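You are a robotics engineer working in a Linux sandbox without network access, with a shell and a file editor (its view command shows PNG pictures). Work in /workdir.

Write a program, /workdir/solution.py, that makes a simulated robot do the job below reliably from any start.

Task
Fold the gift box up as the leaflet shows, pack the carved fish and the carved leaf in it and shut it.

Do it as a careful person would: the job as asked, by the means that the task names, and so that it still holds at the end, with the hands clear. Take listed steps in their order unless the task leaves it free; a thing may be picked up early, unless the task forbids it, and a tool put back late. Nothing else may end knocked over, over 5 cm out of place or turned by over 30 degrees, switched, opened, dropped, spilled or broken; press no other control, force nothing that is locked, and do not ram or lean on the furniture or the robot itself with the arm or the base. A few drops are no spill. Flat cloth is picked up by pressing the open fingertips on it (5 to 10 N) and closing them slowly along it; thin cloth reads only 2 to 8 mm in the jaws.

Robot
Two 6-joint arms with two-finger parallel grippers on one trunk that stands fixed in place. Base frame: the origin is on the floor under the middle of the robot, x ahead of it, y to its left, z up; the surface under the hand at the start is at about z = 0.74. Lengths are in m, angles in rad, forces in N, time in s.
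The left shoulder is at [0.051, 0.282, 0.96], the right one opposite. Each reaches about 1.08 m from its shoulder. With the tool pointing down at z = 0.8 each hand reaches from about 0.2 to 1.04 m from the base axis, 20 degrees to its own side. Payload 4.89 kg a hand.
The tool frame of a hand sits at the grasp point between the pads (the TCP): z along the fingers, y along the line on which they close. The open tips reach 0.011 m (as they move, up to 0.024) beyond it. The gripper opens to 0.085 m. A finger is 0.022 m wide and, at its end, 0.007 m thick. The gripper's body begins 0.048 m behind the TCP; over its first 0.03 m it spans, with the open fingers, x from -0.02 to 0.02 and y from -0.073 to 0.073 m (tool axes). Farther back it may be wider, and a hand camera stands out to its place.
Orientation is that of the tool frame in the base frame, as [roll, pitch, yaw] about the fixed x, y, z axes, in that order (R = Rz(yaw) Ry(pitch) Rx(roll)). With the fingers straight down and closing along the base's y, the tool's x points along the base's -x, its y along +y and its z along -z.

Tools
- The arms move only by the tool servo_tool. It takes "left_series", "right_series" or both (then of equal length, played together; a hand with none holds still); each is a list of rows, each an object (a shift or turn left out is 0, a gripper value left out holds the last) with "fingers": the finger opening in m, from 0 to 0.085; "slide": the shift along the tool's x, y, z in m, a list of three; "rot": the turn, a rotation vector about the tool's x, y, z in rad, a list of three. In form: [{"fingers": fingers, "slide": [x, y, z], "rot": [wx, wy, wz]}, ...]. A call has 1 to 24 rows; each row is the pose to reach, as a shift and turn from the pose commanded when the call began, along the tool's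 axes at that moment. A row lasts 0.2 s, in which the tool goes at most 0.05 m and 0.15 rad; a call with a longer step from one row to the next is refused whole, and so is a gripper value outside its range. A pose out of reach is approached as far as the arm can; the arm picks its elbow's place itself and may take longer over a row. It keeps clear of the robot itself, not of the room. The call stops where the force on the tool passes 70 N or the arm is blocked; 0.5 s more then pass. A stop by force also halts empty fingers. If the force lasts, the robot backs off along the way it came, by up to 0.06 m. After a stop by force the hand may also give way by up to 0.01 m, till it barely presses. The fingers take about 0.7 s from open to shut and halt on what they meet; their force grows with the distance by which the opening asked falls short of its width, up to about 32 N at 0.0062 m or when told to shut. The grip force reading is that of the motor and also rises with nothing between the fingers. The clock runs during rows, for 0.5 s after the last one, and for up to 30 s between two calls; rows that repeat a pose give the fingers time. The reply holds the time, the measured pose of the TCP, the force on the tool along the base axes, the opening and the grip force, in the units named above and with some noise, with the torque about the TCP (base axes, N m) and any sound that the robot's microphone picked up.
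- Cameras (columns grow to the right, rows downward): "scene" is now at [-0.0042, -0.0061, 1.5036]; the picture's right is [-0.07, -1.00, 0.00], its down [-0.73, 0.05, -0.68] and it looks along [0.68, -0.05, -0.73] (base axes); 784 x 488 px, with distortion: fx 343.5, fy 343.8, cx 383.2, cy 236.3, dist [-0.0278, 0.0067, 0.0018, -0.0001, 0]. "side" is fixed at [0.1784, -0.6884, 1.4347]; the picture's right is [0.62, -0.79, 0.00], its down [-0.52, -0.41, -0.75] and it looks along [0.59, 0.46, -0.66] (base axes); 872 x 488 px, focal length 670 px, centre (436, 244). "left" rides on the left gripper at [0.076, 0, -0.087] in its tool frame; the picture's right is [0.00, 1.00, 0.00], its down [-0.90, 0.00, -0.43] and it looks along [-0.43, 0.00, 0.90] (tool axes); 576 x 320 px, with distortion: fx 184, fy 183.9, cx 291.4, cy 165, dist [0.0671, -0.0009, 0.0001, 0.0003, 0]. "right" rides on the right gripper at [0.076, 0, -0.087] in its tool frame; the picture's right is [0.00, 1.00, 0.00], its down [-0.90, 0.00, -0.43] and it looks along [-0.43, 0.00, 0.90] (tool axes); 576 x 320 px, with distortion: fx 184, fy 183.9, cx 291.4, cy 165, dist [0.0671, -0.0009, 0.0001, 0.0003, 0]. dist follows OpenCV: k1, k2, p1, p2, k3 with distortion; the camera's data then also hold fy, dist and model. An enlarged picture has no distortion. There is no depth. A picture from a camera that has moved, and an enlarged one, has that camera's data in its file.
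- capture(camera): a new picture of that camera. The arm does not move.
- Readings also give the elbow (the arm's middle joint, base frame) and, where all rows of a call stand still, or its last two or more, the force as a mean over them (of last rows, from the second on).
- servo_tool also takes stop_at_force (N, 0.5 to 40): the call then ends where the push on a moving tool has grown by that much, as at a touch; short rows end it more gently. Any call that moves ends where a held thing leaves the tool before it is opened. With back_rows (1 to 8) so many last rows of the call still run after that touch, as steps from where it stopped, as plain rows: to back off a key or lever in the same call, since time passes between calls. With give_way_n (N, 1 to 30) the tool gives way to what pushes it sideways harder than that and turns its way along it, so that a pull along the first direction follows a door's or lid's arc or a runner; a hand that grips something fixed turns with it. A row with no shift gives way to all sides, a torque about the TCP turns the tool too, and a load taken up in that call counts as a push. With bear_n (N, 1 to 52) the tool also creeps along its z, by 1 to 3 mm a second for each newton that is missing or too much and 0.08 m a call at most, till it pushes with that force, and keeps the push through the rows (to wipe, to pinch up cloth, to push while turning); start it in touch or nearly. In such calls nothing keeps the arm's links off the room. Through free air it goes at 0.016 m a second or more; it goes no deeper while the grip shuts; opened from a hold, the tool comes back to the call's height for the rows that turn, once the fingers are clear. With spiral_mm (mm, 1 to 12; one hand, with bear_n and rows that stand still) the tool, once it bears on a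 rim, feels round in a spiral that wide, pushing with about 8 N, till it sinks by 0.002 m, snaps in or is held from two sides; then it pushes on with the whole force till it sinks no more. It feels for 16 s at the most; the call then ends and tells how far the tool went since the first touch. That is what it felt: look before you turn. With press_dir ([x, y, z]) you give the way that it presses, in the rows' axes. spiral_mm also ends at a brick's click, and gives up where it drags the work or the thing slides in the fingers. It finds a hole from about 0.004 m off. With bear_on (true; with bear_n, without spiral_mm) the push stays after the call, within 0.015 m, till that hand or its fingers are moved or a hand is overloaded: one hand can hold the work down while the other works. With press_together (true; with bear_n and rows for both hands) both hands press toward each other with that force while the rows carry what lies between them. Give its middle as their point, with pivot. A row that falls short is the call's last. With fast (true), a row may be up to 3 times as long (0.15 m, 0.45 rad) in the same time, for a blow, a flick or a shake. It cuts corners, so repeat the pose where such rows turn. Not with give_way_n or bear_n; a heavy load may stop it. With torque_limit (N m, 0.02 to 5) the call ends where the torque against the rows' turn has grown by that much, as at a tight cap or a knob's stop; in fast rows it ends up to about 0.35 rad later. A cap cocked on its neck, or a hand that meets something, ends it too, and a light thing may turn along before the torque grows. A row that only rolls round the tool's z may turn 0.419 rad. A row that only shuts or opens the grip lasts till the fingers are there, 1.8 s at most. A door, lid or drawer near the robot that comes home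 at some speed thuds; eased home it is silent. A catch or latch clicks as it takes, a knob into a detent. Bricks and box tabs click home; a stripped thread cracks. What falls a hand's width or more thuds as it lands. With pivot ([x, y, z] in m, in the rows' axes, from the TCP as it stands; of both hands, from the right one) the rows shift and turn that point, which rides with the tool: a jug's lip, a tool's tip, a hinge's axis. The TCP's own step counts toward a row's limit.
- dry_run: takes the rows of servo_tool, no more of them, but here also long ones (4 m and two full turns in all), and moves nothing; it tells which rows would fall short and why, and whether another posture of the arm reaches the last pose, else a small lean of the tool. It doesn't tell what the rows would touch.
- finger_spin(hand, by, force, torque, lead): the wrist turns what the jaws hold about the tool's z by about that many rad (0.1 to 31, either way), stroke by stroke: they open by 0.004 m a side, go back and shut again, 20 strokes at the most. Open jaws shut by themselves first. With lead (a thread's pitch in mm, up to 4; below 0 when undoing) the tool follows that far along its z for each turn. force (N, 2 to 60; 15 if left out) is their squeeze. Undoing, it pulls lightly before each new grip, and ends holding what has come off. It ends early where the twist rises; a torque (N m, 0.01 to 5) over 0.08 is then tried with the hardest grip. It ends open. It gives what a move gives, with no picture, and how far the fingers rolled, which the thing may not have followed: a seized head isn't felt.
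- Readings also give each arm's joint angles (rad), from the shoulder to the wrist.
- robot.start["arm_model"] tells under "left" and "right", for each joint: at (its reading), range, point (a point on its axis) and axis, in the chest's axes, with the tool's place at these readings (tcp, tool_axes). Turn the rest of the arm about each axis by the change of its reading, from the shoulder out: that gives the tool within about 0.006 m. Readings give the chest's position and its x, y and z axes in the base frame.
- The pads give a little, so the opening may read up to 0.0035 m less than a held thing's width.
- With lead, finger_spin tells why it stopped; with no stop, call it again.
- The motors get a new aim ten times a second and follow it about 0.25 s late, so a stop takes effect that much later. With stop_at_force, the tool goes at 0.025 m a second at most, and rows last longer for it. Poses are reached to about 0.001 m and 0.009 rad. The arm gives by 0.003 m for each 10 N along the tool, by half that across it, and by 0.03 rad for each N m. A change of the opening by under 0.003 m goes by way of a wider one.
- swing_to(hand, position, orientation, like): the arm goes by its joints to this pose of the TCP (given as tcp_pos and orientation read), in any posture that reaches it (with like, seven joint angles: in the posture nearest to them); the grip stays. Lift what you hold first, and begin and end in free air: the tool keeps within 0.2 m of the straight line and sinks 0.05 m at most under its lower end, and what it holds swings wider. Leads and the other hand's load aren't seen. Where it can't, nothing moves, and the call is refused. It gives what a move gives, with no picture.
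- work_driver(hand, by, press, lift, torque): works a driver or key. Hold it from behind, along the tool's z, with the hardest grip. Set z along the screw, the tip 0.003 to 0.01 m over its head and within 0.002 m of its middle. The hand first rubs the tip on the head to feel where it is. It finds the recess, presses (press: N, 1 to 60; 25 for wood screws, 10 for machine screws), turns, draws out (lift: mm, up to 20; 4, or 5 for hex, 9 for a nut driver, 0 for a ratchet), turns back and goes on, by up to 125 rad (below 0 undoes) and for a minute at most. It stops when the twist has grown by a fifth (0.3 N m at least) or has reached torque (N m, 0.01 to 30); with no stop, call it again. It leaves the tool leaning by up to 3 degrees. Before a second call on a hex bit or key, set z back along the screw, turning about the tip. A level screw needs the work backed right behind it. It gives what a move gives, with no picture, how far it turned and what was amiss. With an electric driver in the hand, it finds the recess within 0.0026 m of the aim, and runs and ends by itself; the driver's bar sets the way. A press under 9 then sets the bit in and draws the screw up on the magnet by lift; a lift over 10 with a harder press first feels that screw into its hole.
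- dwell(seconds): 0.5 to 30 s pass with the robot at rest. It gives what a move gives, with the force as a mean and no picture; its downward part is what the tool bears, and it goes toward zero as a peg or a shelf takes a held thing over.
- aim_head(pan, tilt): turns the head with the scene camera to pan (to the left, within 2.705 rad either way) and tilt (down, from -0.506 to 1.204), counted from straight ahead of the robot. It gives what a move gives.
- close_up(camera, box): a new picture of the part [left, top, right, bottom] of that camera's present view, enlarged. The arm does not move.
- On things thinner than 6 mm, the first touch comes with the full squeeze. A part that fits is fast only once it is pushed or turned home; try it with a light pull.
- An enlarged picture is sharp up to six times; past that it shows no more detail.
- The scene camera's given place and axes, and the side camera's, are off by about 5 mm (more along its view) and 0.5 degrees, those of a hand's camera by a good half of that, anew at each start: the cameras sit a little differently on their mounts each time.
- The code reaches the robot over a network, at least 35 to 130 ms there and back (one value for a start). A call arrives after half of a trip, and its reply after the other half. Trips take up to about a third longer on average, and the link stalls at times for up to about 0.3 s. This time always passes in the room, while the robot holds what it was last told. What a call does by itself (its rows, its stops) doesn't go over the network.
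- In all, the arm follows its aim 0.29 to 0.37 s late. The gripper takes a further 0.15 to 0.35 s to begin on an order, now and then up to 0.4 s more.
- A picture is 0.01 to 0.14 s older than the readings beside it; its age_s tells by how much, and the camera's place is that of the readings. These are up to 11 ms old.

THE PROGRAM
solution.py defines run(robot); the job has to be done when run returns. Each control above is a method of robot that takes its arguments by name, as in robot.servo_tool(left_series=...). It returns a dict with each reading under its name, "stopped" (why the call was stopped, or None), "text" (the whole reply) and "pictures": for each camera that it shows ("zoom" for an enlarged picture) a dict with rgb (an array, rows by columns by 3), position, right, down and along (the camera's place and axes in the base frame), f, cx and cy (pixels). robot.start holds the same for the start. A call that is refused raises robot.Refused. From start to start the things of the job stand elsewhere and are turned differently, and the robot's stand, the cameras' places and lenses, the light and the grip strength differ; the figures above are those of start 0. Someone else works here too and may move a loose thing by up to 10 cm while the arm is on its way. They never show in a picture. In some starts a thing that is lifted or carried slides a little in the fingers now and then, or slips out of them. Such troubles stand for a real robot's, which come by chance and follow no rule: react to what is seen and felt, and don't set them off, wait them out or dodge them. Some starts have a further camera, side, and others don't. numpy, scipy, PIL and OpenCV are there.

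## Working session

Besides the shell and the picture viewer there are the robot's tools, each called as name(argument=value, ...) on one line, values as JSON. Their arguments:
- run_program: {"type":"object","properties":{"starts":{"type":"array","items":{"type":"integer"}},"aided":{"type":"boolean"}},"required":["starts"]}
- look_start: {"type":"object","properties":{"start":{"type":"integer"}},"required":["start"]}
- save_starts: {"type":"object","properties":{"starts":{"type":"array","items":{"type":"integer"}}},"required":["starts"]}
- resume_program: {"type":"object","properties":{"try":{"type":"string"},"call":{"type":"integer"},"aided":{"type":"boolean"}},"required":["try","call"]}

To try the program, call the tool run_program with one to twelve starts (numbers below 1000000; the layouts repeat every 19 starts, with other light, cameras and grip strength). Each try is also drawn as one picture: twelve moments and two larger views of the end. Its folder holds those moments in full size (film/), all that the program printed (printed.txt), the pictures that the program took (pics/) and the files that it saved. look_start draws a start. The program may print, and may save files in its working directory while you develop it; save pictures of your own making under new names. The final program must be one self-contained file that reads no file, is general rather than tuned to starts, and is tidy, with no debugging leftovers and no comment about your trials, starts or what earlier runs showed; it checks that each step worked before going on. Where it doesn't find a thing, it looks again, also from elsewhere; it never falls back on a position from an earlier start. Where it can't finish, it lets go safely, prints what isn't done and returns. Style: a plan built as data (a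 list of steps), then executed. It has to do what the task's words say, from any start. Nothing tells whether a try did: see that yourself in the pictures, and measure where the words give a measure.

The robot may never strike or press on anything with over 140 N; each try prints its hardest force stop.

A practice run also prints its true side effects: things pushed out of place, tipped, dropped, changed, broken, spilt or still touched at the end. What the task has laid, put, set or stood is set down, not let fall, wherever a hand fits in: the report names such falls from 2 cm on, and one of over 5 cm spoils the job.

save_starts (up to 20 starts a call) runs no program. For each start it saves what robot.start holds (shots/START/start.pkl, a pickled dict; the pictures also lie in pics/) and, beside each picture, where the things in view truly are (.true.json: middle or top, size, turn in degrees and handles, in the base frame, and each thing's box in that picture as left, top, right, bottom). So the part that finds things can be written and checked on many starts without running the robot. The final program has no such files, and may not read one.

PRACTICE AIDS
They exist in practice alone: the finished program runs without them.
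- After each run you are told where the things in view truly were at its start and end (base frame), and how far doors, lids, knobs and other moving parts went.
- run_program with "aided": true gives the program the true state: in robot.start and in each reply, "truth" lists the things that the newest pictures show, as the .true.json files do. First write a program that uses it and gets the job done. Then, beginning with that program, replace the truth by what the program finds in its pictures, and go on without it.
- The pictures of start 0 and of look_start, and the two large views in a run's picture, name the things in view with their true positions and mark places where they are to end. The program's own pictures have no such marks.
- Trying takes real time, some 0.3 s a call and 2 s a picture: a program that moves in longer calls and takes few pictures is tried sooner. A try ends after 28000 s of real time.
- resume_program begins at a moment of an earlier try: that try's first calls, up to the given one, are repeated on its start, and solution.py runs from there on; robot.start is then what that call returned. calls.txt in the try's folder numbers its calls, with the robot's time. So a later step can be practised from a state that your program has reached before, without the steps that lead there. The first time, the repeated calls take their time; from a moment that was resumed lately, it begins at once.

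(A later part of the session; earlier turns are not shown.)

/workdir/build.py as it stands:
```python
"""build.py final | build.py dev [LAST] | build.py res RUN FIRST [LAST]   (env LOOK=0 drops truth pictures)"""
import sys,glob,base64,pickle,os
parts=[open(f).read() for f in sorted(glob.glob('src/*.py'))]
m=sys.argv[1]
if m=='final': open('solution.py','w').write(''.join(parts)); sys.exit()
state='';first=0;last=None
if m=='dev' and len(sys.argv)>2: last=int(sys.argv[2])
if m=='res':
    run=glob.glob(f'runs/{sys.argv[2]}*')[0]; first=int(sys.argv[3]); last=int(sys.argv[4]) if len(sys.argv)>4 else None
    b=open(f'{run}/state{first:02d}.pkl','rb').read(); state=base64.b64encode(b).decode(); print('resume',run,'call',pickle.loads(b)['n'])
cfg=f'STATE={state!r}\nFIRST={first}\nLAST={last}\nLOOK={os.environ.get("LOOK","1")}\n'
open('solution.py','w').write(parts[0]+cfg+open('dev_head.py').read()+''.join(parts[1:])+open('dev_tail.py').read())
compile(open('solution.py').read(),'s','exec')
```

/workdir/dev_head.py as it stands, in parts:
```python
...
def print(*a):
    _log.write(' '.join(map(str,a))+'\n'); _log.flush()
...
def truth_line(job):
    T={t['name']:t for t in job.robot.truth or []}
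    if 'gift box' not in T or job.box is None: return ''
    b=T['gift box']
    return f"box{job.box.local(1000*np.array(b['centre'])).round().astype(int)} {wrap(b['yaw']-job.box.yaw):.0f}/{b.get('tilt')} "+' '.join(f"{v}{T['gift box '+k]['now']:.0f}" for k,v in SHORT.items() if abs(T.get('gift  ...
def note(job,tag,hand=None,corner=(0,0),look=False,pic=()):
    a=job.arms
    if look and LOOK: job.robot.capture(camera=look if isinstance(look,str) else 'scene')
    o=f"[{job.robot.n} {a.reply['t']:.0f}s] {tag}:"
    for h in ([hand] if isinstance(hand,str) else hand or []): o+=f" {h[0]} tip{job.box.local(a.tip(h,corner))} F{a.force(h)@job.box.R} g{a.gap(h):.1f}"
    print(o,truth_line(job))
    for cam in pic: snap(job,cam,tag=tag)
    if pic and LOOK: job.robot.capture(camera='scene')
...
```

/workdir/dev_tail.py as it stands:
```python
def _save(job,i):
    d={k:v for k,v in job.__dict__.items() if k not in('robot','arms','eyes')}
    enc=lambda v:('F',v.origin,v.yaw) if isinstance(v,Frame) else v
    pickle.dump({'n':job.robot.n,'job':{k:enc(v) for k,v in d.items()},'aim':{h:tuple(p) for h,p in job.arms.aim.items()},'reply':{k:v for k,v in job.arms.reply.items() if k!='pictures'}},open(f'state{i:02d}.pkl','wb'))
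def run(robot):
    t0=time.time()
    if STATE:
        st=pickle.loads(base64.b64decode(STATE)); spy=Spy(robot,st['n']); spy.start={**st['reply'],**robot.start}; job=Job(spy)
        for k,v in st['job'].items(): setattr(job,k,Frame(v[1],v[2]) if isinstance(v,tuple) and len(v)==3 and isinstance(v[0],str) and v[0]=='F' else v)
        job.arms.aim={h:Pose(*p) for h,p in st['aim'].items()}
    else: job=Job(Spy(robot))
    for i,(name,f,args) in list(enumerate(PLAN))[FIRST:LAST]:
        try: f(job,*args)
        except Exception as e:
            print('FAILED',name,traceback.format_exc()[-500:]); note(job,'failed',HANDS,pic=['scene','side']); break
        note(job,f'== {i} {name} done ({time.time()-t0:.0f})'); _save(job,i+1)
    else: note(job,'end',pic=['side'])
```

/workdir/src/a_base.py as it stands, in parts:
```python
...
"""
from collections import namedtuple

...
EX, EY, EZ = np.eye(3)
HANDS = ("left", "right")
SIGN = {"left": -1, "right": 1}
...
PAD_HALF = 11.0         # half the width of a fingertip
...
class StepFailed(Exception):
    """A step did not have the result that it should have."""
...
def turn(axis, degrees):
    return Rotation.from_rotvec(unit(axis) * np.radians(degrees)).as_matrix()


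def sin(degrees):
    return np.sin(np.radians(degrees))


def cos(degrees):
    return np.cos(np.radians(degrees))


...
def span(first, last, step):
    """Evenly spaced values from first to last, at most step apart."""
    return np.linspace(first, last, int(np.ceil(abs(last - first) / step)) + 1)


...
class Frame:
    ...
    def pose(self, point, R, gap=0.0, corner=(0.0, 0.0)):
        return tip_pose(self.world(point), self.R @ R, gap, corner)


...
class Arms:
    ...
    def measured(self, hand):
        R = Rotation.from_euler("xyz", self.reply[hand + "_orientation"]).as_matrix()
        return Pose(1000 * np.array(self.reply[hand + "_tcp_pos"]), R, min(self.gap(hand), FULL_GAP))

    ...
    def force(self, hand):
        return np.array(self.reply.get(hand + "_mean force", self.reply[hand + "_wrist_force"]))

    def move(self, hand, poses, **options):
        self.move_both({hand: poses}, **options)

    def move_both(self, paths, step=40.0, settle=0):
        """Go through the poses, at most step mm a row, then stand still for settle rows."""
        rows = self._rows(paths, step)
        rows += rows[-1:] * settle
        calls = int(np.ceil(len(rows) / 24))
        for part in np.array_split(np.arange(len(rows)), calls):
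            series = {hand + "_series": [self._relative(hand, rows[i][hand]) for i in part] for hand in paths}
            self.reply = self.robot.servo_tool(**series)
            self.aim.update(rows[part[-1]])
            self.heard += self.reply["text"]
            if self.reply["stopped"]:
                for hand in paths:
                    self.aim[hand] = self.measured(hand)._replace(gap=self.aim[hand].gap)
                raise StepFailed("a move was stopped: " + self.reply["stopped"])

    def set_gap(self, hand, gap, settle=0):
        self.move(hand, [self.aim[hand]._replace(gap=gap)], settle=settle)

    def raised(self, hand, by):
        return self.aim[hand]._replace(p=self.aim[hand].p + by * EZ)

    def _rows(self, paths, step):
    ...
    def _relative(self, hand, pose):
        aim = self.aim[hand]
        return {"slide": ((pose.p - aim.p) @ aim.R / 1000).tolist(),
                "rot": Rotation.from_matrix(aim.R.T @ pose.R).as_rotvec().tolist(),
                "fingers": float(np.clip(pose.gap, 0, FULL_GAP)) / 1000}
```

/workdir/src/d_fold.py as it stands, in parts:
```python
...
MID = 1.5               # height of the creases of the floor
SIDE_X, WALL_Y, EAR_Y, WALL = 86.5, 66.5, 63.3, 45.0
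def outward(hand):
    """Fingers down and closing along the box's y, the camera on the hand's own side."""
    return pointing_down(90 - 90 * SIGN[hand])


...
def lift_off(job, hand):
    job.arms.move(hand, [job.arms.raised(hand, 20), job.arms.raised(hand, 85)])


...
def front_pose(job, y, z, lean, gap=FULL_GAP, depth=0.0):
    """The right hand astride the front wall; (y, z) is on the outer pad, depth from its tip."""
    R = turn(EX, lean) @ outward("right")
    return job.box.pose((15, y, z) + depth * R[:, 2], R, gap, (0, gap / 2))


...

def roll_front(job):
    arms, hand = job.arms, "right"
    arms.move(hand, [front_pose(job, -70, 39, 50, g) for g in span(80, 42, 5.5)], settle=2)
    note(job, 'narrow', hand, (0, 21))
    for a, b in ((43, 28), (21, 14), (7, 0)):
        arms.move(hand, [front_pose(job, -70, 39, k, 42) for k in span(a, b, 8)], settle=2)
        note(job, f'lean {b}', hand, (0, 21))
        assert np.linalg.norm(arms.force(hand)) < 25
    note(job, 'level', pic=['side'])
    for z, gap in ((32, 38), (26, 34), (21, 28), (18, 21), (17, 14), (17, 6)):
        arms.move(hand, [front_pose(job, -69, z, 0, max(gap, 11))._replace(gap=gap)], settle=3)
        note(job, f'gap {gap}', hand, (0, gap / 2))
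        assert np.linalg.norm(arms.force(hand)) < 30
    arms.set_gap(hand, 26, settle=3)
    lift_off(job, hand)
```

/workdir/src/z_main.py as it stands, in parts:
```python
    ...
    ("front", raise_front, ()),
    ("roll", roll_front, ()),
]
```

```bash
cd /workdir && python3 - <<'E'
s=open('src/a_base.py').read()
i=s.index("    def move_both"); j=s.index("    def set_gap")
s=s[:i]+'''    def move_both(self, paths, step=40.0, settle=0, carrying=False):
        """Go through the poses, at most step mm a row, then stand still for settle rows."""
        rows = self._rows(paths, step)
        rows += rows[-1:] * settle
        while rows:
            count = int(np.ceil(len(rows) / np.ceil(len(rows) / 24)))
            stop = self._play(rows[:count])
            if not stop:
                rows = rows[count:]
            elif "left the tool" in stop and not carrying:      # card sliding out of a loose pinch
                done = min(int(re.search(r"row (\\d+)", stop).group(1)), len(rows) - 1)
                rows = self._rows({hand: [row[hand] for row in rows[done:]] for hand in paths}, step)
            else:
                raise StepFailed("a move was " + stop)

    def _play(self, rows, **options):
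        series = {hand + "_series": [self._relative(hand, row[hand]) for row in rows] for hand in rows[0]}
        self.reply = self.robot.servo_tool(**series, **options)
        self.aim.update(rows[-1])
        self.heard += self.reply["text"]
        if self.reply["stopped"]:
            for hand in rows[0]:
                self.aim[hand] = self.measured(hand)._replace(gap=self.aim[hand].gap)
        return self.reply["stopped"]

'''+s[j:]
s=s.replace("from collections import namedtuple","import re\nfrom collections import namedtuple")
open('src/a_base.py','w').write(s)
E
sed -i 's/-1, 14)/-1, 19)/' src/z_main.py
python3 build.py res 018 14
```

```text
resume runs/018_start18 call 47
```

resume_program(try="runs/018_start18", call=47, aided=true)

```text
start 18: the program ran to its end; ended at 180 s after 37 calls; force stops 0; side effects: gift box is still touched; picture: runs/019_start18/film.png
truly, at the start (base frame, m): gift box middle [0.725, 0.017, 0.741], turned -83.0 degrees; carved fish middle [0.627, 0.278, 0.758], turned -104.0 degrees; gift box inside top [0.726, 0.018, 0.743], turned -83.0 degrees; carved leaf middle [0.709, 0.258, 0.758], turned -104.0 degrees; order board middle [0.668, 0.267, 0.744], turned -104.0 degrees; duster middle [0.686, 0.499, 0.758], its own corners [[0.747, 0.561, 0.741], [0.788, 0.443, 0.753], [0.56, 0.438, 0.741], [0.644, 0.606, 0.741]], 34% lying open; gift box left side middle [0.711, 0.126, 0.741], turned to 0.0 degrees (shut 90.0, open 0.0); gift box right front ear middle [0.647, -0.102, 0.741], turned to -0.0 degrees (shut 90.0, open 0.0); orange t-shirt middle [0.891, 0.477, 0.783], its own corners (two of the hem, then the upper outer ends) [[0.9, 0.383, 0.744], [0.874, 0.487, 0.742], [1.019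, 0.397, 0.752], [0.825, 0.412, 0.741]], the middle of its top edge [0.924, 0.587, 0.744], 12% lying open; gift box left front ear middle [0.62, 0.114, 0.741], turned to -0.0 degrees (shut 90.0, open 0.0); gift box inner wall middle [0.585, 0.0, 0.741], turned to 0.0 degrees (shut 90.0, open 0.0); gift box wall top middle [0.61, 0.003, 0.741], turned to -0.0 degrees (shut 90.0, open 0.0); gift box left back ear middle [0.799, 0.136, 0.741], turned to 0.0 degrees (shut 90.0, open 0.0); gift box front wall middle [0.636, 0.006, 0.741], turned to -0.0 degrees (shut 90.0, open 0.0); gift box right side middle [0.738, -0.091, 0.741], turned to 0.0 degrees (shut 90.0, open 0.0); gift box left lid wing middle [0.887, 0.137, 0.741], turned to 0.0 degrees (shut 90.0, open 0.0)
truly, at the end (base frame, m): gift box middle [0.621, -0.069, 0.741], turned -90.0 degrees; carved fish middle [0.627, 0.278, 0.758], turned -104.0 degrees; gift box inside top [0.622, -0.069, 0.743], turned -90.0 degrees; carved leaf middle [0.709, 0.258, 0.758], turned -104.0 degrees; gift box back wall middle [0.71, -0.069, 0.741], turned to 0.0 degrees (shut 90.0, open 0.0); gift box right back ear middle [0.683, -0.132, 0.766], turned to 92.6 degrees (shut 90.0, open 0.0); gift box left back ear middle [0.683, -0.007, 0.765], turned to 92.3 degrees (shut 90.0, open 0.0); gift box inner wall middle [0.546, -0.069, 0.796], turned to 32.7 degrees (shut 90.0, open 0.0); gift box wall top middle [0.527, -0.069, 0.78], turned to 59.9 degrees (shut 90.0, open 0.0); gift box right side middle [0.621, -0.157, 0.764], turned to 85.5 degrees (shut 90.0, open 0.0); gift box left side middle [0.621, 0.019, 0.764], turned to 87.2 degrees (shut 90.0, open 0.0); gift box right front ear middle [0.555, -0.129, 0.766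], turned to 84.5 degrees (shut 90.0, open 0.0); gift box front wall middle [0.54, -0.069, 0.759], turned to 51.0 degrees (shut 90.0, open 0.0); gift box left front ear middle [0.557, -0.01, 0.765], turned to 89.1 degrees (shut 90.0, open 0.0); gift box lid middle [0.794, -0.069, 0.742], turned to -0.0 degrees (shut 90.0, open 0.0); gift box right lid wing middle [0.797, -0.167, 0.742], turned to 0.1 degrees (shut 90.0, open 0.0)
truly, parts that move: gift box left side turns from 90 (shut) to 0 (open) degrees: 0 at the start, 0 to 91.3 on the way, 87.2 at the end; gift box right front ear turns from 90 (shut) to 0 (open) degrees: -0 at the start, -38.3 to 155.1 on the way, 84.5 at the end; gift box left front ear turns from 90 (shut) to 0 (open) degrees: -0 at the start, -39.5 to 162.4 on the way, 89.1 at the end; gift box inner wall turns from 90 (shut) to 0 (open) degrees: 0 at the start, 0 to 62.3 on the way, 32.7 at the end; gift box wall top turns from 90 (shut) to 0 (open) degrees: -0 at the start, -0 to 116.4 on the way, 59.9 at the end; gift box left back ear turns from 90 (shut) to 0 (open) degrees: 0 at the start, -39.5 to 172 on the way, 92.3 at the end; gift box front wall turns from 90 (shut) to 0 (open) degrees: -0 at the start, -0 to 89.7 on the way, 51 at the end; gift box right side turns from 90 (shut) to 0 (open) degrees: 0 at the start, 0 to 91.7 on the way, 85.5 at the end
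```

```bash
cd /workdir && ./L | grep -v -E "edge|60:| 30:|lift|find|pinched" | sed 's/LBE9. RBE9. //'
```

```text
15:00:37
runs/019_start18
[49 120s] swept: r tip[ 72.2 -41.4  18.1] F[-0.2 -0.5  0.3] g36.5 box[1 1 1] 1/0 LS83 RS88 LFE89 RFE134 LBE92 RBE93
[52 126s] == 14 right front ear done (14): box[1 1 1] 0/0 LS83 RS86 LFE89 RFE84 LBE92 RBE93
[55 133s] hold: l tip[-10.5  25.7   4. ] F[-2.4 -7.7 30.8] g0.4 box[-1 -1  1] 1/0 LS83 RS86 LFE89 RFE84 LBE92 RBE93
[56 135s] hold: l tip[-10.4  25.7   3.8] F[-0.2 -0.4 29.4] g0.4 box[-1 -1  1] 1/0 LS83 RS86 LFE89 RFE84 LBE92 RBE93
[56 135s] == 17 hold done (21): box[-1 -1  1] 1/0 LS83 RS86 LFE89 RFE84 LBE92 RBE93
[58 142s] 20: r tip[  14.4 -172.7   16.7] F[ 0.6 -3.6 -0.7] g48.4 box[-1 -1  1] 1/0 LS83 RS86 LFE89 RFE84 FW13 WT9 IW8
[60 145s] 88: r tip[  14.1 -133.4   41.5] F[-0.9 -2.9  1.2] g48.6 box[-1 -1  1] 1/0 LS83 RS86 LFE89 RFE84 FW12 WT63 IW13
[61 148s] 130: r tip[  14.1 -107.1   32.6] F[-0.7 -3.   1.3] g48.8 box[-1 -1  1] 1/0 LS83 RS86 LFE89 RFE84 FW10 WT116 IW10
[62 150s] free: r tip[  14.2 -143.9   61.5] F[-0.1 -0.2  0.2] g48.0 box[-1 -1  1] 1/0 LS83 RS86 LFE89 RFE84 FW2 WT59 IW1
[62 150s] == 18 crease done (37): box[-1 -1  1] 1/0 LS83 RS86 LFE89 RFE84 FW2 WT59 IW1
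[64 156s] 86: r tip[ 14.2 -70.8  42.1] F[ 0.6 -3.2  0.9] g85.2 box[-1  0  1] 1/0 LS83 RS84 LFE89 RFE89 FW84 WT59 IW1
[67 156s] == 19 front done (47): box[-1  0  1] 1/0 LS83 RS84 LFE90 RFE89 FW84 WT59 IW1
[68 159s] narrow: r tip[ 14.9 -70.   39.3] F[ 0.2 -2.1  0.6] g42.8 box[-1  0  1] 1/0 LS84 RS85 LFE89 RFE89 FW85 WT56 IW1
[69 161s] lean 28: r tip[ 14.6 -69.7  39.3] F[-0.6 -1.5  0.1] g42.8 box[-1  0  1] 1/0 LS86 RS86 LFE93 RFE91 FW86 WT73 IW3
[70 162s] lean 14: r tip[ 14.2 -69.9  40. ] F[ 0.4 -0.9  0.9] g42.8 box[-1  0  1] 1/0 LS88 RS88 LFE93 RFE92 FW86 WT85 IW5
[71 164s] lean 0: r tip[ 14.5 -69.5  40. ] F[ 0.3 -0.6  1.2] g42.8 box[-1  0  1] 1/0 LS90 RS90 LFE92 RFE91 FW88 WT96 IW6
[71 164s] level: box[-1  0  1] 1/0 LS90 RS90 LFE92 RFE91 FW88 WT96 IW6
[74 166s] gap 38: r tip[ 14.4 -68.4  33.9] F[ 0.7 -0.8  5.4] g39.0 box[-1  0  1] 1/0 LS91 RS90 LFE93 RFE91 FW89 WT98 IW14
[75 169s] gap 34: r tip[ 14.2 -68.5  26.7] F[ 0.5 -2.3  5.9] g34.2 box[-1  0  1] 1/0 LS91 RS90 LFE92 RFE90 FW90 WT98 IW28
   >> 76 ['stopped in row 3 (right hand): the held thing left the tool; the commanded pose is now the measured one']
[77 171s] gap 28: r tip[ 14.3 -67.4  23.5] F[-1.7  2.7  2.6] g30.2 box[-1  0  1] 1/0 LS91 RS90 LFE91 RFE90 FW90 WT98 IW38
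[78 173s] gap 21: r tip[ 14.8 -68.4  19.7] F[-0.6 -0.2  3.6] g22.2 box[-1 -1  1] 0/0 LS91 RS90 LFE90 RFE90 FW90 WT98 IW55
[79 174s] gap 14: r tip[ 15.2 -67.5  18.9] F[-0.7  2.2  3.3] g20.2 box[ 0 -2  1] 0/0 LS91 RS90 LFE90 RFE90 FW89 WT97 IW61
[80 176s] gap 6: r tip[ 15.  -64.1  18.8] F[-1.3  5.4  3.2] g19.6 box[ 0 -2  1] 0/0 LS91 RS90 LFE90 RFE90 FW89 WT96 IW62
[82 180s] == 20 roll done (75): box[ 0 -3  1] 0/0 LS87 RS86 LFE89 RFE85 FW51 WT60 IW33
[82 180s] end: box[ 0 -3  1] 0/0 LS87 RS86 LFE89 RFE85 FW51 WT60 IW33
```

```bash
cd /workdir
python3 - <<'E'
s=open('src/d_fold.py').read()
i=s.index('def roll_front')
s=s[:i]+'''def roll_front(job):
    arms, hand = job.arms, "right"
    arms.move(hand, [front_pose(job, -70, 39, 50, g) for g in span(80, 42, 5.5)], settle=1)
    arms.move(hand, [front_pose(job, -70, 39, k, 42) for k in span(43, 0, 8)]
              + [front_pose(job, -69, z, 0, gap) for z, gap in ((32, 42), (26, 38), (20, 34), (15, 30), (11, 26), (9, 26))], step=4, settle=2)
    note(job, 'down', hand, (0, 13))
    arms.move(hand, [front_pose(job, -68, 9, 0, 17)._replace(gap=0)], settle=3)
    note(job, 'shut', hand)
    for lean, gap in ((6, 15), (12, 13), (6, 11), (0, 10), (-5, 10), (0, 10)):
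        arms.move(hand, [front_pose(job, -68, 9, lean, gap)._replace(gap=0)], settle=2)
        note(job, f'lean {lean}', hand)
    arms.set_gap(hand, 26, settle=3)
    lift_off(job, hand)
    note(job, 'up', pic=['right'])


'''
open('src/d_fold.py','w').write(s)
E
python3 build.py res 019 20
```

```text
resume runs/019_start18 call 67
```

resume_program(try="runs/019_start18", call=67, aided=true)

```text
start 18: the program ran to its end; ended at 180 s after 17 calls; force stops 0; side effects: gift box is still touched; picture: runs/020_start18/film.png
truly, at the start (base frame, m): gift box middle [0.725, 0.017, 0.741], turned -83.0 degrees; carved fish middle [0.627, 0.278, 0.758], turned -104.0 degrees; gift box inside top [0.726, 0.018, 0.743], turned -83.0 degrees; carved leaf middle [0.709, 0.258, 0.758], turned -104.0 degrees; order board middle [0.668, 0.267, 0.744], turned -104.0 degrees; duster middle [0.686, 0.499, 0.758], its own corners [[0.747, 0.561, 0.741], [0.788, 0.443, 0.753], [0.56, 0.438, 0.741], [0.644, 0.606, 0.741]], 34% lying open; gift box left side middle [0.711, 0.126, 0.741], turned to 0.0 degrees (shut 90.0, open 0.0); gift box right front ear middle [0.647, -0.102, 0.741], turned to -0.0 degrees (shut 90.0, open 0.0); orange t-shirt middle [0.891, 0.477, 0.783], its own corners (two of the hem, then the upper outer ends) [[0.9, 0.383, 0.744], [0.874, 0.487, 0.742], [1.019, 0.397, 0.752], [0.825, 0.412, 0.741]], the middle of its top edge [0.924, 0.587, 0.744], 12% lying open; gift box left front ear middle [0.62, 0.114, 0.741], turned to -0.0 degrees (shut 90.0, open 0.0); gift box inner wall middle [0.585, 0.0, 0.741], turned to 0.0 degrees (shut 90.0, open 0.0); gift box wall top middle [0.61, 0.003, 0.741], turned to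 -0.0 degrees (shut 90.0, open 0.0); gift box left back ear middle [0.799, 0.136, 0.741], turned to 0.0 degrees (shut 90.0, open 0.0); gift box front wall middle [0.636, 0.006, 0.741], turned to -0.0 degrees (shut 90.0, open 0.0); gift box right side middle [0.738, -0.091, 0.741], turned to 0.0 degrees (shut 90.0, open 0.0); gift box left lid wing middle [0.887, 0.137, 0.741], turned to 0.0 degrees (shut 90.0, open 0.0)
truly, at the end (base frame, m): gift box middle [0.625, -0.068, 0.741], turned -90.0 degrees; carved fish middle [0.627, 0.278, 0.758], turned -104.0 degrees; gift box inside top [0.626, -0.068, 0.743], turned -90.0 degrees; carved leaf middle [0.709, 0.258, 0.758], turned -104.0 degrees; gift box back wall middle [0.714, -0.068, 0.741], turned to 0.0 degrees (shut 90.0, open 0.0); gift box right back ear middle [0.687, -0.13, 0.764], turned to 92.6 degrees (shut 90.0, open 0.0); gift box left back ear middle [0.686, -0.006, 0.764], turned to 92.3 degrees (shut 90.0, open 0.0); gift box wall top middle [0.561, -0.069, 0.787], turned to 80.5 degrees (shut 90.0, open 0.0); gift box inner wall middle [0.565, -0.069, 0.765], turned to 98.4 degrees (shut 90.0, open 0.0); gift box right side middle [0.625, -0.155, 0.764], turned to 88.7 degrees (shut 90.0, open 0.0); gift box front wall middle [0.558, -0.069, 0.764], turned to 89.4 degrees (shut 90.0, open 0.0); gift box left side middle [0.624, 0.019, 0.764], turned to 88.7 degrees (shut 90.0, open 0.0); gift box left front ear middle [0.561, -0.01, 0.765], turned to 89.6 degrees (shut 90.0, open 0.0); gift box lid middle [0.798, -0.068, 0.741], turned to -0.0 degrees (shut 90.0, open 0.0); gift box right lid wing middle [0.801, -0.166, 0.742], turned to 0.1 degrees (shut 90.0, open 0.0); gift box left lid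 wing middle [0.8, 0.031, 0.742], turned to 0.1 degrees (shut 90.0, open 0.0)
truly, parts that move: gift box left side turns from 90 (shut) to 0 (open) degrees: 0 at the start, 0 to 91.5 on the way, 88.7 at the end; gift box right front ear turns from 90 (shut) to 0 (open) degrees: -0 at the start, -38.2 to 155.1 on the way, 89.6 at the end; gift box left front ear turns from 90 (shut) to 0 (open) degrees: -0 at the start, -0 to 90.9 on the way, 89.6 at the end; gift box inner wall turns from 90 (shut) to 0 (open) degrees: 0 at the start, 0 to 106 on the way, 98.4 at the end; gift box wall top turns from 90 (shut) to 0 (open) degrees: -0 at the start, -0 to 116.4 on the way, 80.5 at the end; gift box left back ear turns from 90 (shut) to 0 (open) degrees: 0 at the start, 0 to 92.4 on the way, 92.3 at the end; gift box front wall turns from 90 (shut) to 0 (open) degrees: -0 at the start, -0 to 90.6 on the way, 89.4 at the end; gift box right side turns from 90 (shut) to 0 (open) degrees: 0 at the start, 0 to 90.2 on the way, 88.7 at the end
```

```bash
cd /workdir && ./L | sed 's/LBE9. RBE9. //'
```

```text
15:02:44
runs/020_start18
   >> 69 ['stopped in row 20 (right hand): the held thing left the tool; the commanded pose is now the measured one']
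[70 164s] down: r tip[ 15.1 -68.1  10. ] F[-1.8  2.3  3.1] g26.7 box[-1  0  1] 1/0 LS92 RS90 LFE90 RFE90 FW89 WT98 IW55
[71 166s] shut: r tip[ 15.6 -58.6   9.7] F[-0.3  1.1  2.2] g22.4 box[ 0 -2  1] 0/0 LS91 RS89 LFE90 RFE90 FW89 WT93 IW68
[72 168s] lean 6: r tip[ 15.  -59.9  10.3] F[0.5 1.3 3.4] g18.9 box[ 0 -1  1] 0/0 LS90 RS89 LFE90 RFE90 FW88 WT83 IW82
[73 170s] lean 12: r tip[ 15.4 -61.1  10.6] F[-0.2  0.7  3.3] g16.0 box[ 0 -1  1] 0/0 LS90 RS89 LFE90 RFE90 FW89 WT76 IW94
[74 171s] lean 6: r tip[ 15.3 -61.5  11.3] F[-0.4  3.   4.8] g15.7 box[ 0 -1  1] 0/0 LS90 RS89 LFE90 RFE90 FW89 WT75 IW95
[75 172s] lean 0: r tip[ 15.2 -62.3  11.2] F[0.3 0.6 6.9] g14.8 box[ 0 -1  1] 0/0 LS88 RS88 LFE90 RFE90 FW89 WT74 IW98
[76 174s] lean -5: r tip[ 14.9 -63.3  10.6] F[ 0.3 -2.2  5.4] g11.2 box[-1  1  1] 0/0 LS88 RS88 LFE90 RFE90 FW91 WT74 IW106
[77 176s] lean 0: r tip[ 14.8 -62.8  10.4] F[-0.1  1.   2.5] g9.3 box[-1  1  1] 0/0 LS88 RS88 LFE90 RFE90 FW90 WT75 IW105
   >> 78 ['heard: click, click']
[79 179s] up: box[-1  1  1] 0/0 LS89 RS89 LFE90 RFE90 FW89 WT80 IW98
[81 179s] == 20 roll done (23): box[-1  1  1] 0/0 LS89 RS89 LFE90 RFE90 FW89 WT80 IW98
[81 179s] end: box[-1  1  1] 0/0 LS89 RS89 LFE90 RFE90 FW89 WT80 IW98
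```

View /workdir/pics/a.png

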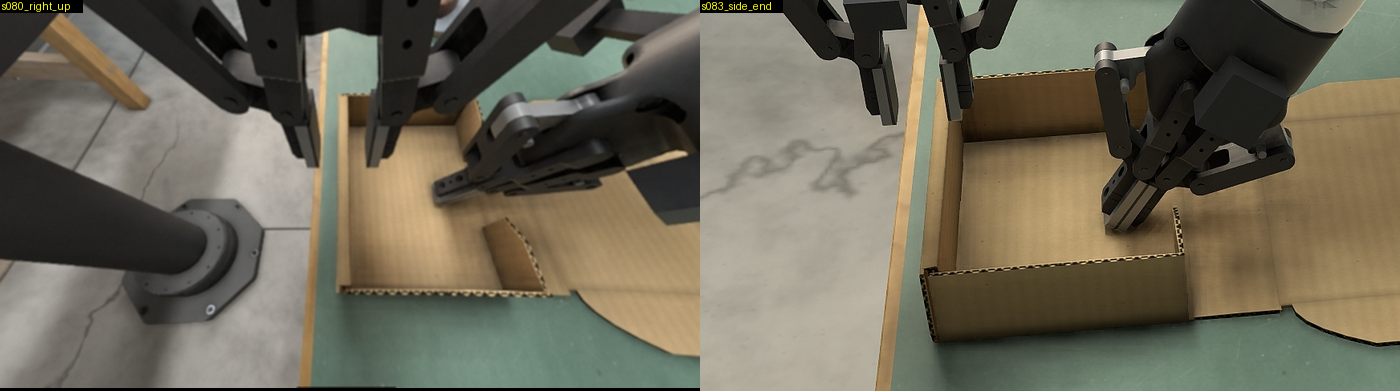

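```bash
cd /workdir
python3 - <<'E'
s=open('src/a_base.py').read()
s=s.replace("settle=0, carrying=False):","settle=0, carrying=False, **options):").replace("self._play(rows[:count])","self._play(rows[:count], **options)")
open('src/a_base.py','w').write(s)
s=open('src/d_fold.py').read()
i=s.index("    note(job, 'down', hand, (0, 13))")
s=s[:i]+'''    arms.heard = ""
    arms.move(hand, [front_pose(job, -68, 9, 0, 19)._replace(gap=0)], settle=3)
    for _ in range(4):
        for lean in (14, -5):
            arms.move(hand, [front_pose(job, -68, 9, lean, max(arms.gap(hand) - 6, 10))._replace(gap=0)], settle=1)
            note(job, f'lean {lean}', hand)
        if arms.gap(hand) < 11:
            break
    arms.move(hand, [front_pose(job, -68, 9, 0, 10)._replace(gap=0)], settle=1)
    arms.set_gap(hand, 26, settle=3)
    lift_off(job, hand)


def hold_rim(job, hand, x, lean):
    arms, s = job.arms, SIGN[hand]

    def at(z):
        return job.box.pose((s * x, -63, z), turn(EY, lean * s) @ outward(hand), 0, (PAD_HALF, 0))
    arms.move(hand, [at(85), at(55)], settle=1)
    arms.move(hand, [at(40)], step=5, settle=2)
    note(job, 'rim', hand, (PAD_HALF, 0))


'''
open('src/d_fold.py','w').write(s)
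open('src/e_lid.py','w').write('''# ---------------------------------------------------------------- the lid

LID, WING_X = 123.0, 82.3


def on_back(radius, angle, behind=0.0):
    """(y, z) on the unbent back wall and lid when they are raised by angle."""
    return WALL_Y + radius * cos(angle) + behind * sin(angle), MID + radius * sin(angle) - behind * cos(angle)


def raise_back(job, hand):
    arms, s = job.arms, SIGN[hand]
    corner = (-PAD_HALF, 0)

    def at(x, y, z):
        return job.box.pose((s * x, y, z), outward(hand), 0, corner)
    arms.move(hand, [at(127, 182, 90), at(127, 182, 6)])
    arms.move(hand, [at(126, 182, -0.5), at(119, 182, -0.5)], step=3.5, settle=2)
    note(job, 'edge', hand, corner, look=True)
    arms.move(hand, [at(119, 182, -0.5)] * 4 + [at(119, *on_back(115.5, a, 2)) for a in span(3, 90, 5)], bear_n=4, press_dir=[-1, 0, 0])
    note(job, 'up', hand, corner)
    arms.move(hand, [at(119, *on_back(115.5, a, 2)) for a in span(82, 50, 8)], bear_n=4, press_dir=[-1, 0, 0])
    note(job, 'back', hand, corner)
    arms.move(hand, [at(150, *on_back(115.5, 50, 2))], settle=2)
    note(job, 'off', hand, corner)
    arms.aim[hand] = arms.measured(hand)


def fold_wing(job, hand):
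    arms, s = job.arms, SIGN[hand]

    def at(x, y, z, swing, gap, pad=1):
        """The leading corner of the rear pad (pad=1) or of the jaws' middle (0) at a point."""
        R = turn(EZ, -s * swing) @ turn(EY, 45 * s) @ outward(hand)
        return job.box.pose((s * (WING_X + x), y, z), R, gap, (-PAD_HALF, -s * pad * gap / 2))

    def pinched(angle, gap=0):
        return at(11 * cos(angle), WALL_Y + 4 - 11 * sin(angle), 116, angle, gap, 0)

    def behind(x, swing, gap):
        return at(x, WALL_Y + 5.5, 116, swing, gap)
    arms.move(hand, [at(70, 172, 90, 0, 85), at(55, 172, 55, 0, 85), at(22, 172, 55, 0, 85)])
    arms.move(hand, [at(22, *on_back(115, a, 1.5), 0, np.interp(a, (55, 85), (85, 24))) for a in span(32, 86, 6)] + [pinched(0, 20)], settle=2)
    note(job, 'upright', hand, (-11, 0), look=True)
    arms.move(hand, [pinched(0)], settle=3)
    note(job, 'pinched', hand, (-11, 0))
    arms.move(hand, [pinched(a) for a in span(8, 115, 8.25)], settle=2)
    note(job, 'turned', hand, (-11, 0), pic=['side'])
    arms.move(hand, [pinched(a) for a in span(107, 58, 8.25)])
    arms.move(hand, [at(x, WALL_Y + y, 116, swing, gap) for x, y, swing, gap in
                     ((6, -4, 52, 12), (5, -2, 44, 22), (4, 1, 36, 32), (2, 4, 28, 42), (-2, 7, 20, 50), (-6, 7, 12, 58), (-9, 6, 4, 62))], settle=2)
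    note(job, 'let go', hand, (-11, -s * 31))
    arms.move(hand, [behind(-9, a, 62) for a in span(-4, -50, 8)] + [behind(-9, -50, g) for g in span(57, 36, 5.5)], settle=2)
    note(job, 'around', hand, (-11, -s * 18))
    arms.move(hand, [behind(-9, a, 36) for a in span(-42, -18, 8)] + [behind(-10, -10, 32), behind(-12, -2, 32), behind(-26, 0, 32)], step=5, settle=2)
    note(job, 'rolled', hand, (-11, -s * 16))
    arms.move(hand, [behind(-26, 0, 14)._replace(gap=0)], settle=4)
    note(job, 'flat', hand, (-11, 0))
    arms.move(hand, [behind(-26, 0, 60)], settle=2)
    arms.move(hand, [at(-12, *on_back(115, a, 1.5), 0, 85) for a in span(80, 32, 8)] + [at(60, 172, 60, 0, 85)], settle=2)


def fold_flap(job, hand):
    arms, s = job.arms, SIGN[hand]

    def at(y, z, lean, gap, pad):
        return job.box.pose((s * 25, y, z), turn(EX, lean) @ outward(hand), gap, (0, -s * pad * gap / 2))

    def pinched(raised, lean, gap=0):
        y, z = on_back(WALL + LID, raised)
        return at(y - 12 * sin(lean), z + 12 * cos(lean), lean, gap, 0)
    start = at(228, 118, 0, 85, 1)
    arms.move(hand, [arms.raised(hand, 130), start._replace(p=start.p + 70 * EZ), start])
    arms.move(hand, [at(*on_back(182, a, 1.5), 0, np.interp(a, (55, 85), (85, 24)), 1) for a in span(42, 86, 5)] + [pinched(88, -2, 20)], settle=2)
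    note(job, 'upright', hand, look=True)
    arms.move(hand, [pinched(88, -2)], settle=3)
    note(job, 'pinched', hand)
    arms.move(hand, [pinched(88 - 38 * k, -2 + 60 * k) for k in span(0.1, 1, 0.1)], settle=2)
    note(job, 'turned', hand, pic=['side'])
    arms.move(hand, [pinched(50 - 4 * k, 58 - 50 * k) for k in span(0.15, 1, 0.15)])
    arms.set_gap(hand, 40, settle=2)
    lift_off(job, hand)


''')
s=open('src/z_main.py').read()
s=s.replace('''roll_front, ()),
''','''roll_front, ()),
    ("seat", hold_rim, ("right", 30, 15)),
    ("lift", lift_off, ("left",)),
    ("lift", lift_off, ("right",)),
    ("away", lambda job: job.arms.move('right', [job.box.pose((130, 0, 100), outward('right'))]), ()),
    ("hold", hold_floor, ("left", 30, -8, 30)),
    ("find", true_box, ()),
    ("back", raise_back, ("right",)),
    ("right wing", fold_wing, ("right",)),
    ("lift", lift_off, ("right",)),
    ("away", lambda job: job.arms.move('right', [job.box.pose((150, 0, 120), turn(EY, 30) @ outward('right'))]), ()),
    ("hold", hold_floor, ("right", 40, -8, 30)),
    ("lift", lift_off, ("left",)),
    ("away", lambda job: job.arms.move('left', [job.box.pose((-165, 0, 100), turn(EY, -30) @ outward('left'))]), ()),
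    ("left wing", fold_wing, ("left",)),
    ("flap", fold_flap, ("left",)),
''')
open('src/z_main.py','w').write(s)
s=open('dev_head.py').read()
s=s.replace("    b=T['gift box']\n","    b=T['gift box']\n    if T.get('gift box back wall',{}).get('now',0)>5: T={k:v for k,v in T.items() if not(('side' in k or 'ear' in k or 'front wall' in k) and abs(v.get('now',0)-90)<3)}\n")
open('dev_head.py','w').write(s)
E
python3 build.py res 020 21 29
```

```text
resume runs/020_start18 call 81
```

resume_program(try="runs/020_start18", call=81, aided=true)

```text
start 18: the program ran to its end; ended at 193 s after 11 calls; force stops 0; side effects: gift box is still touched; picture: runs/021_start18/film.png
truly, at the start (base frame, m): gift box middle [0.725, 0.017, 0.741], turned -83.0 degrees; carved fish middle [0.627, 0.278, 0.758], turned -104.0 degrees; gift box inside top [0.726, 0.018, 0.743], turned -83.0 degrees; carved leaf middle [0.709, 0.258, 0.758], turned -104.0 degrees; order board middle [0.668, 0.267, 0.744], turned -104.0 degrees; duster middle [0.686, 0.499, 0.758], its own corners [[0.747, 0.561, 0.741], [0.788, 0.443, 0.753], [0.56, 0.438, 0.741], [0.644, 0.606, 0.741]], 34% lying open; gift box left side middle [0.711, 0.126, 0.741], turned to 0.0 degrees (shut 90.0, open 0.0); gift box right front ear middle [0.647, -0.102, 0.741], turned to -0.0 degrees (shut 90.0, open 0.0); orange t-shirt middle [0.891, 0.477, 0.783], its own corners (two of the hem, then the upper outer ends) [[0.9, 0.383, 0.744], [0.874, 0.487, 0.742], [1.019, 0.397, 0.752], [0.825, 0.412, 0.741]], the middle of its top edge [0.924, 0.587, 0.744], 12% lying open; gift box left front ear middle [0.62, 0.114, 0.741], turned to -0.0 degrees (shut 90.0, open 0.0); gift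 box inner wall middle [0.585, 0.0, 0.741], turned to 0.0 degrees (shut 90.0, open 0.0); gift box wall top middle [0.61, 0.003, 0.741], turned to -0.0 degrees (shut 90.0, open 0.0); gift box left back ear middle [0.799, 0.136, 0.741], turned to 0.0 degrees (shut 90.0, open 0.0); gift box front wall middle [0.636, 0.006, 0.741], turned to -0.0 degrees (shut 90.0, open 0.0); gift box right side middle [0.738, -0.091, 0.741], turned to 0.0 degrees (shut 90.0, open 0.0); gift box left lid wing middle [0.887, 0.137, 0.741], turned to 0.0 degrees (shut 90.0, open 0.0)
truly, at the end (base frame, m): gift box middle [0.625, -0.068, 0.741], turned -90.0 degrees; carved fish middle [0.627, 0.278, 0.758], turned -104.0 degrees; gift box inside top [0.626, -0.068, 0.743], turned -90.0 degrees; carved leaf middle [0.709, 0.258, 0.758], turned -104.0 degrees; gift box left side middle [0.624, 0.018, 0.764], turned to 88.9 degrees (shut 90.0, open 0.0); gift box inner wall middle [0.565, -0.069, 0.765], turned to 94.3 degrees (shut 90.0, open 0.0); gift box left front ear middle [0.561, -0.01, 0.765], turned to 89.6 degrees (shut 90.0, open 0.0); gift box wall top middle [0.561, -0.069, 0.787], turned to 84.8 degrees (shut 90.0, open 0.0); gift box front wall middle [0.558, -0.069, 0.764], turned to 89.4 degrees (shut 90.0, open 0.0); gift box left back ear middle [0.687, -0.007, 0.764], turned to 92.3 degrees (shut 90.0, open 0.0); gift box back wall middle [0.714, -0.068, 0.741], turned to 0.0 degrees (shut 90.0, open 0.0); gift box right front ear middle [0.561, -0.127, 0.765], turned to 89.6 degrees (shut 90.0, open 0.0); gift box right side middle [0.625, -0.155, 0.764], turned to 88.9 degrees (shut 90.0, open 0.0); gift box right back ear middle [0.687, -0.13, 0.764], turned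 to 92.6 degrees (shut 90.0, open 0.0); gift box lid middle [0.798, -0.068, 0.742], turned to 0.0 degrees (shut 90.0, open 0.0); gift box left lid wing middle [0.8, 0.031, 0.742], turned to 0.1 degrees (shut 90.0, open 0.0)
truly, parts that move: gift box left side turns from 90 (shut) to 0 (open) degrees: 0 at the start, 0 to 91.5 on the way, 88.9 at the end; gift box right front ear turns from 90 (shut) to 0 (open) degrees: -0 at the start, -0 to 90.8 on the way, 89.6 at the end; gift box left front ear turns from 90 (shut) to 0 (open) degrees: -0 at the start, -0 to 90.9 on the way, 89.6 at the end; gift box inner wall turns from 90 (shut) to 0 (open) degrees: 0 at the start, 0 to 106 on the way, 94.3 at the end; gift box wall top turns from 90 (shut) to 0 (open) degrees: -0 at the start, -0 to 98.1 on the way, 84.8 at the end; gift box left back ear turns from 90 (shut) to 0 (open) degrees: 0 at the start, 0 to 92.4 on the way, 92.3 at the end; gift box front wall turns from 90 (shut) to 0 (open) degrees: -0 at the start, -0 to 90.6 on the way, 89.4 at the end; gift box right side turns from 90 (shut) to 0 (open) degrees: 0 at the start, 0 to 90.2 on the way, 88.9 at the end
```

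```bash
cd /workdir && ./L | grep -v -E "lift|away|hold"
```

```text
15:09:58
runs/021_start18
[83 182s] rim: r tip[ 29.8 -61.4  47.5] F[ 0.9 -2.4 17.4] g0.2 box[-1  1  1] 0/0 LS89 RS89 LFE91 RFE91 LBE92 RBE93 FW91 WT84 IW96
[83 182s] == 21 seat done (5): box[-1  1  1] 0/0 LS89 RS89 LFE91 RFE91 LBE92 RBE93 FW91 WT84 IW96
  File "solution.py", line 518, in run
    try: f(job,*args)
         ~^^^^^^^^^^^
    raise StepFailed("the floor of the box is not held down")
<run_path>.StepFailed: the floor of the box is not held down

[88 192s] failed: l tip[-18.7  -5.1   8. ] F[-0.3 -1.8  7.9] g0.4 r tip[129.7   0.2  99.1] F[0.  0.1 0. ] g0.2 box[-1  1  1] 0/0 LS89 RS89 LFE90 RFE90 LBE92 RBE93 FW89 WT85 IW94
```

```bash
cd /workdir && cat runs/021_start18/log.txt | cut -c1-250; tail -8 runs/021_start18/calls.txt | cut -c1-300
```

```text
[83 182s] rim: r tip[ 29.8 -61.4  47.5] F[ 0.9 -2.4 17.4] g0.2 box[-1  1  1] 0/0 LS89 RS89 LFE91 RFE91 LBE92 RBE93 FW91 WT84 IW96
[83 182s] == 21 seat done (5): box[-1  1  1] 0/0 LS89 RS89 LFE91 RFE91 LBE92 RBE93 FW91 WT84 IW96
[84 184s] == 22 lift done (8): box[-1  1  1] 0/0 LS89 RS89 LFE91 RFE91 LBE92 RBE93 FW91 WT85 IW94
[85 185s] == 23 lift done (10): box[-1  1  2] 0/0 LS89 RS89 LFE90 RFE90 LBE92 RBE93 FW89 WT85 IW94
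[86 188s] == 24 away done (12): box[-1  1  2] 0/0 LS89 RS89 LFE90 RFE90 LBE92 RBE93 FW89 WT85 IW94
FAILED hold Traceback (most recent call last):
  File "solution.py", line 518, in run
    try: f(job,*args)
         ~^^^^^^^^^^^
  File "solution.py", line 248, in hold_floor
    raise StepFailed("the floor of the box is not held down")
<run_path>.StepFailed: the floor of the box is not held down

[88 192s] failed: l tip[-18.7  -5.1   8. ] F[-0.3 -1.8  7.9] g0.4 r tip[129.7   0.2  99.1] F[0.  0.1 0. ] g0.2 box[-1  1  1] 0/0 LS89 RS89 LFE90 RFE90 LBE92 RBE93 FW89 WT85 IW94
85 185.2 s servo_tool
86 187.6 s servo_tool
87 189.9 s servo_tool
88 192.1 s servo_tool
89 192.1 s close_up
90 192.3 s capture
91 192.4 s close_up
92 192.5 s capture
```

View /workdir/pics/a.png

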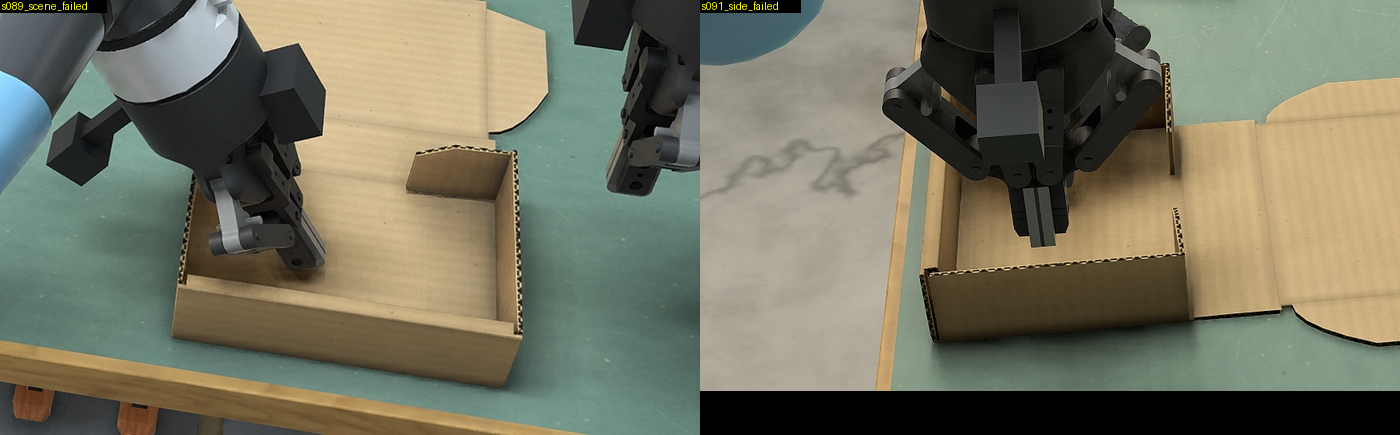

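```bash
cd /workdir && python3 - <<'E'
s=open('src/a_base.py').read()
s=s.replace('''            for hand in rows[0]:
                self.aim[hand] = self.measured(hand)._replace(gap=self.aim[hand].gap)
''','''            for hand in HANDS:
                self.take_aim(hand)
''').replace('''    def set_gap(''','''    def take_aim(self, hand):
        """The robot has changed its commanded pose by itself; go on from where the hand is."""
        self.aim[hand] = self.measured(hand)._replace(gap=self.aim[hand].gap)

    def set_gap(''')
open('src/a_base.py','w').write(s)
s=open('dev_tail.py').read()
s=s.replace("    else: job=Job","        for h in HANDS:\n            if np.linalg.norm(job.arms.force(h))<1 and np.linalg.norm(job.arms.aim[h].p-job.arms.measured(h).p)>3: job.arms.take_aim(h); print('resync',h)\n    else: job=Job")
s=s.replace("traceback.format_exc()[-500:]","repr(e),traceback.extract_tb(e.__traceback__)[1].line[:90]")
open('dev_tail.py','w').write(s)
E
python3 build.py res 021 25 29
```

```text
resume runs/021_start18 call 86
```

resume_program(try="runs/021_start18", call=86, aided=true)

```text
start 18: the program ran to its end; ended at 237 s after 26 calls; force stops 0; side effects: gift box is still touched; picture: runs/022_start18/film.png
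truly, at the start (base frame, m): gift box middle [0.725, 0.017, 0.741], turned -83.0 degrees; carved fish middle [0.627, 0.278, 0.758], turned -104.0 degrees; gift box inside top [0.726, 0.018, 0.743], turned -83.0 degrees; carved leaf middle [0.709, 0.258, 0.758], turned -104.0 degrees; order board middle [0.668, 0.267, 0.744], turned -104.0 degrees; duster middle [0.686, 0.499, 0.758], its own corners [[0.747, 0.561, 0.741], [0.788, 0.443, 0.753], [0.56, 0.438, 0.741], [0.644, 0.606, 0.741]], 34% lying open; gift box left side middle [0.711, 0.126, 0.741], turned to 0.0 degrees (shut 90.0, open 0.0); gift box right front ear middle [0.647, -0.102, 0.741], turned to -0.0 degrees (shut 90.0, open 0.0); orange t-shirt middle [0.891, 0.477, 0.783], its own corners (two of the hem, then the upper outer ends) [[0.9, 0.383, 0.744], [0.874, 0.487, 0.742], [1.019, 0.397, 0.752], [0.825, 0.412, 0.741]], the middle of its top edge [0.924, 0.587, 0.744], 12% lying open; gift box left front ear middle [0.62, 0.114, 0.741], turned to -0.0 degrees (shut 90.0, open 0.0); gift box inner wall middle [0.585, 0.0, 0.741], turned to 0.0 degrees (shut 90.0, open 0.0); gift box wall top middle [0.61, 0.003, 0.741], turned to -0.0 degrees (shut 90.0, open 0.0); gift box left back ear middle [0.799, 0.136, 0.741], turned to 0.0 degrees (shut 90.0, open 0.0); gift box front wall middle [0.636, 0.006, 0.741], turned to -0.0 degrees (shut 90.0, open 0.0); gift box right side middle [0.738, -0.091, 0.741], turned to 0.0 degrees (shut 90.0, open 0.0); gift box left lid wing middle [0.887, 0.137, 0.741], turned to 0.0 degrees (shut 90.0, open 0.0)
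truly, at the end (base frame, m): gift box middle [0.625, -0.069, 0.741], turned -90.0 degrees; carved fish middle [0.627, 0.278, 0.758], turned -104.0 degrees; gift box inside top [0.627, -0.069, 0.743], turned -90.0 degrees; carved leaf middle [0.709, 0.258, 0.758], turned -104.0 degrees; gift box left side middle [0.625, 0.018, 0.764], turned to 88.9 degrees (shut 90.0, open 0.0); gift box inner wall middle [0.566, -0.069, 0.765], turned to 94.2 degrees (shut 90.0, open 0.0); gift box left front ear middle [0.562, -0.011, 0.765], turned to 89.6 degrees (shut 90.0, open 0.0); gift box wall top middle [0.562, -0.069, 0.787], turned to 84.8 degrees (shut 90.0, open 0.0); gift box front wall middle [0.559, -0.069, 0.764], turned to 89.4 degrees (shut 90.0, open 0.0); gift box left back ear middle [0.687, -0.007, 0.764], turned to 92.2 degrees (shut 90.0, open 0.0); gift box right lid wing middle [0.802, -0.166, 0.742], turned to 0.8 degrees (shut 90.0, open 0.0); gift box back wall middle [0.715, -0.068, 0.742], turned to 0.4 degrees (shut 90.0, open 0.0); gift box right back ear middle [0.688, -0.13, 0.764], turned to 92.5 degrees (shut 90.0, open 0.0); gift box right side middle [0.626, -0.155, 0.764], turned to 88.9 degrees (shut 90.0, open 0.0); gift box lid middle [0.799, -0.068, 0.742], turned to -0.4 degrees (shut 90.0, open 0.0); gift box left lid wing middle [0.801, 0.031, 0.742], turned to 0.1 degrees (shut 90.0, open 0.0)
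truly, parts that move: gift box left side turns from 90 (shut) to 0 (open) degrees: 0 at the start, 0 to 89 on the way, 88.9 at the end; gift box right front ear turns from 90 (shut) to 0 (open) degrees: -0 at the start, -0 to -0 on the way, -0 at the end; gift box left front ear turns from 90 (shut) to 0 (open) degrees: -0 at the start, -0 to 90.8 on the way, 89.6 at the end; gift box inner wall turns from 90 (shut) to 0 (open) degrees: 0 at the start, 0 to 98.4 on the way, 94.2 at the end; gift box wall top turns from 90 (shut) to 0 (open) degrees: -0 at the start, -0 to 84.8 on the way, 84.8 at the end; gift box left back ear turns from 90 (shut) to 0 (open) degrees: 0 at the start, 0 to 92.3 on the way, 92.2 at the end; gift box front wall turns from 90 (shut) to 0 (open) degrees: -0 at the start, -0 to 90.6 on the way, 89.4 at the end; gift box right side turns from 90 (shut) to 0 (open) degrees: 0 at the start, 0 to 89 on the way, 88.9 at the end
```

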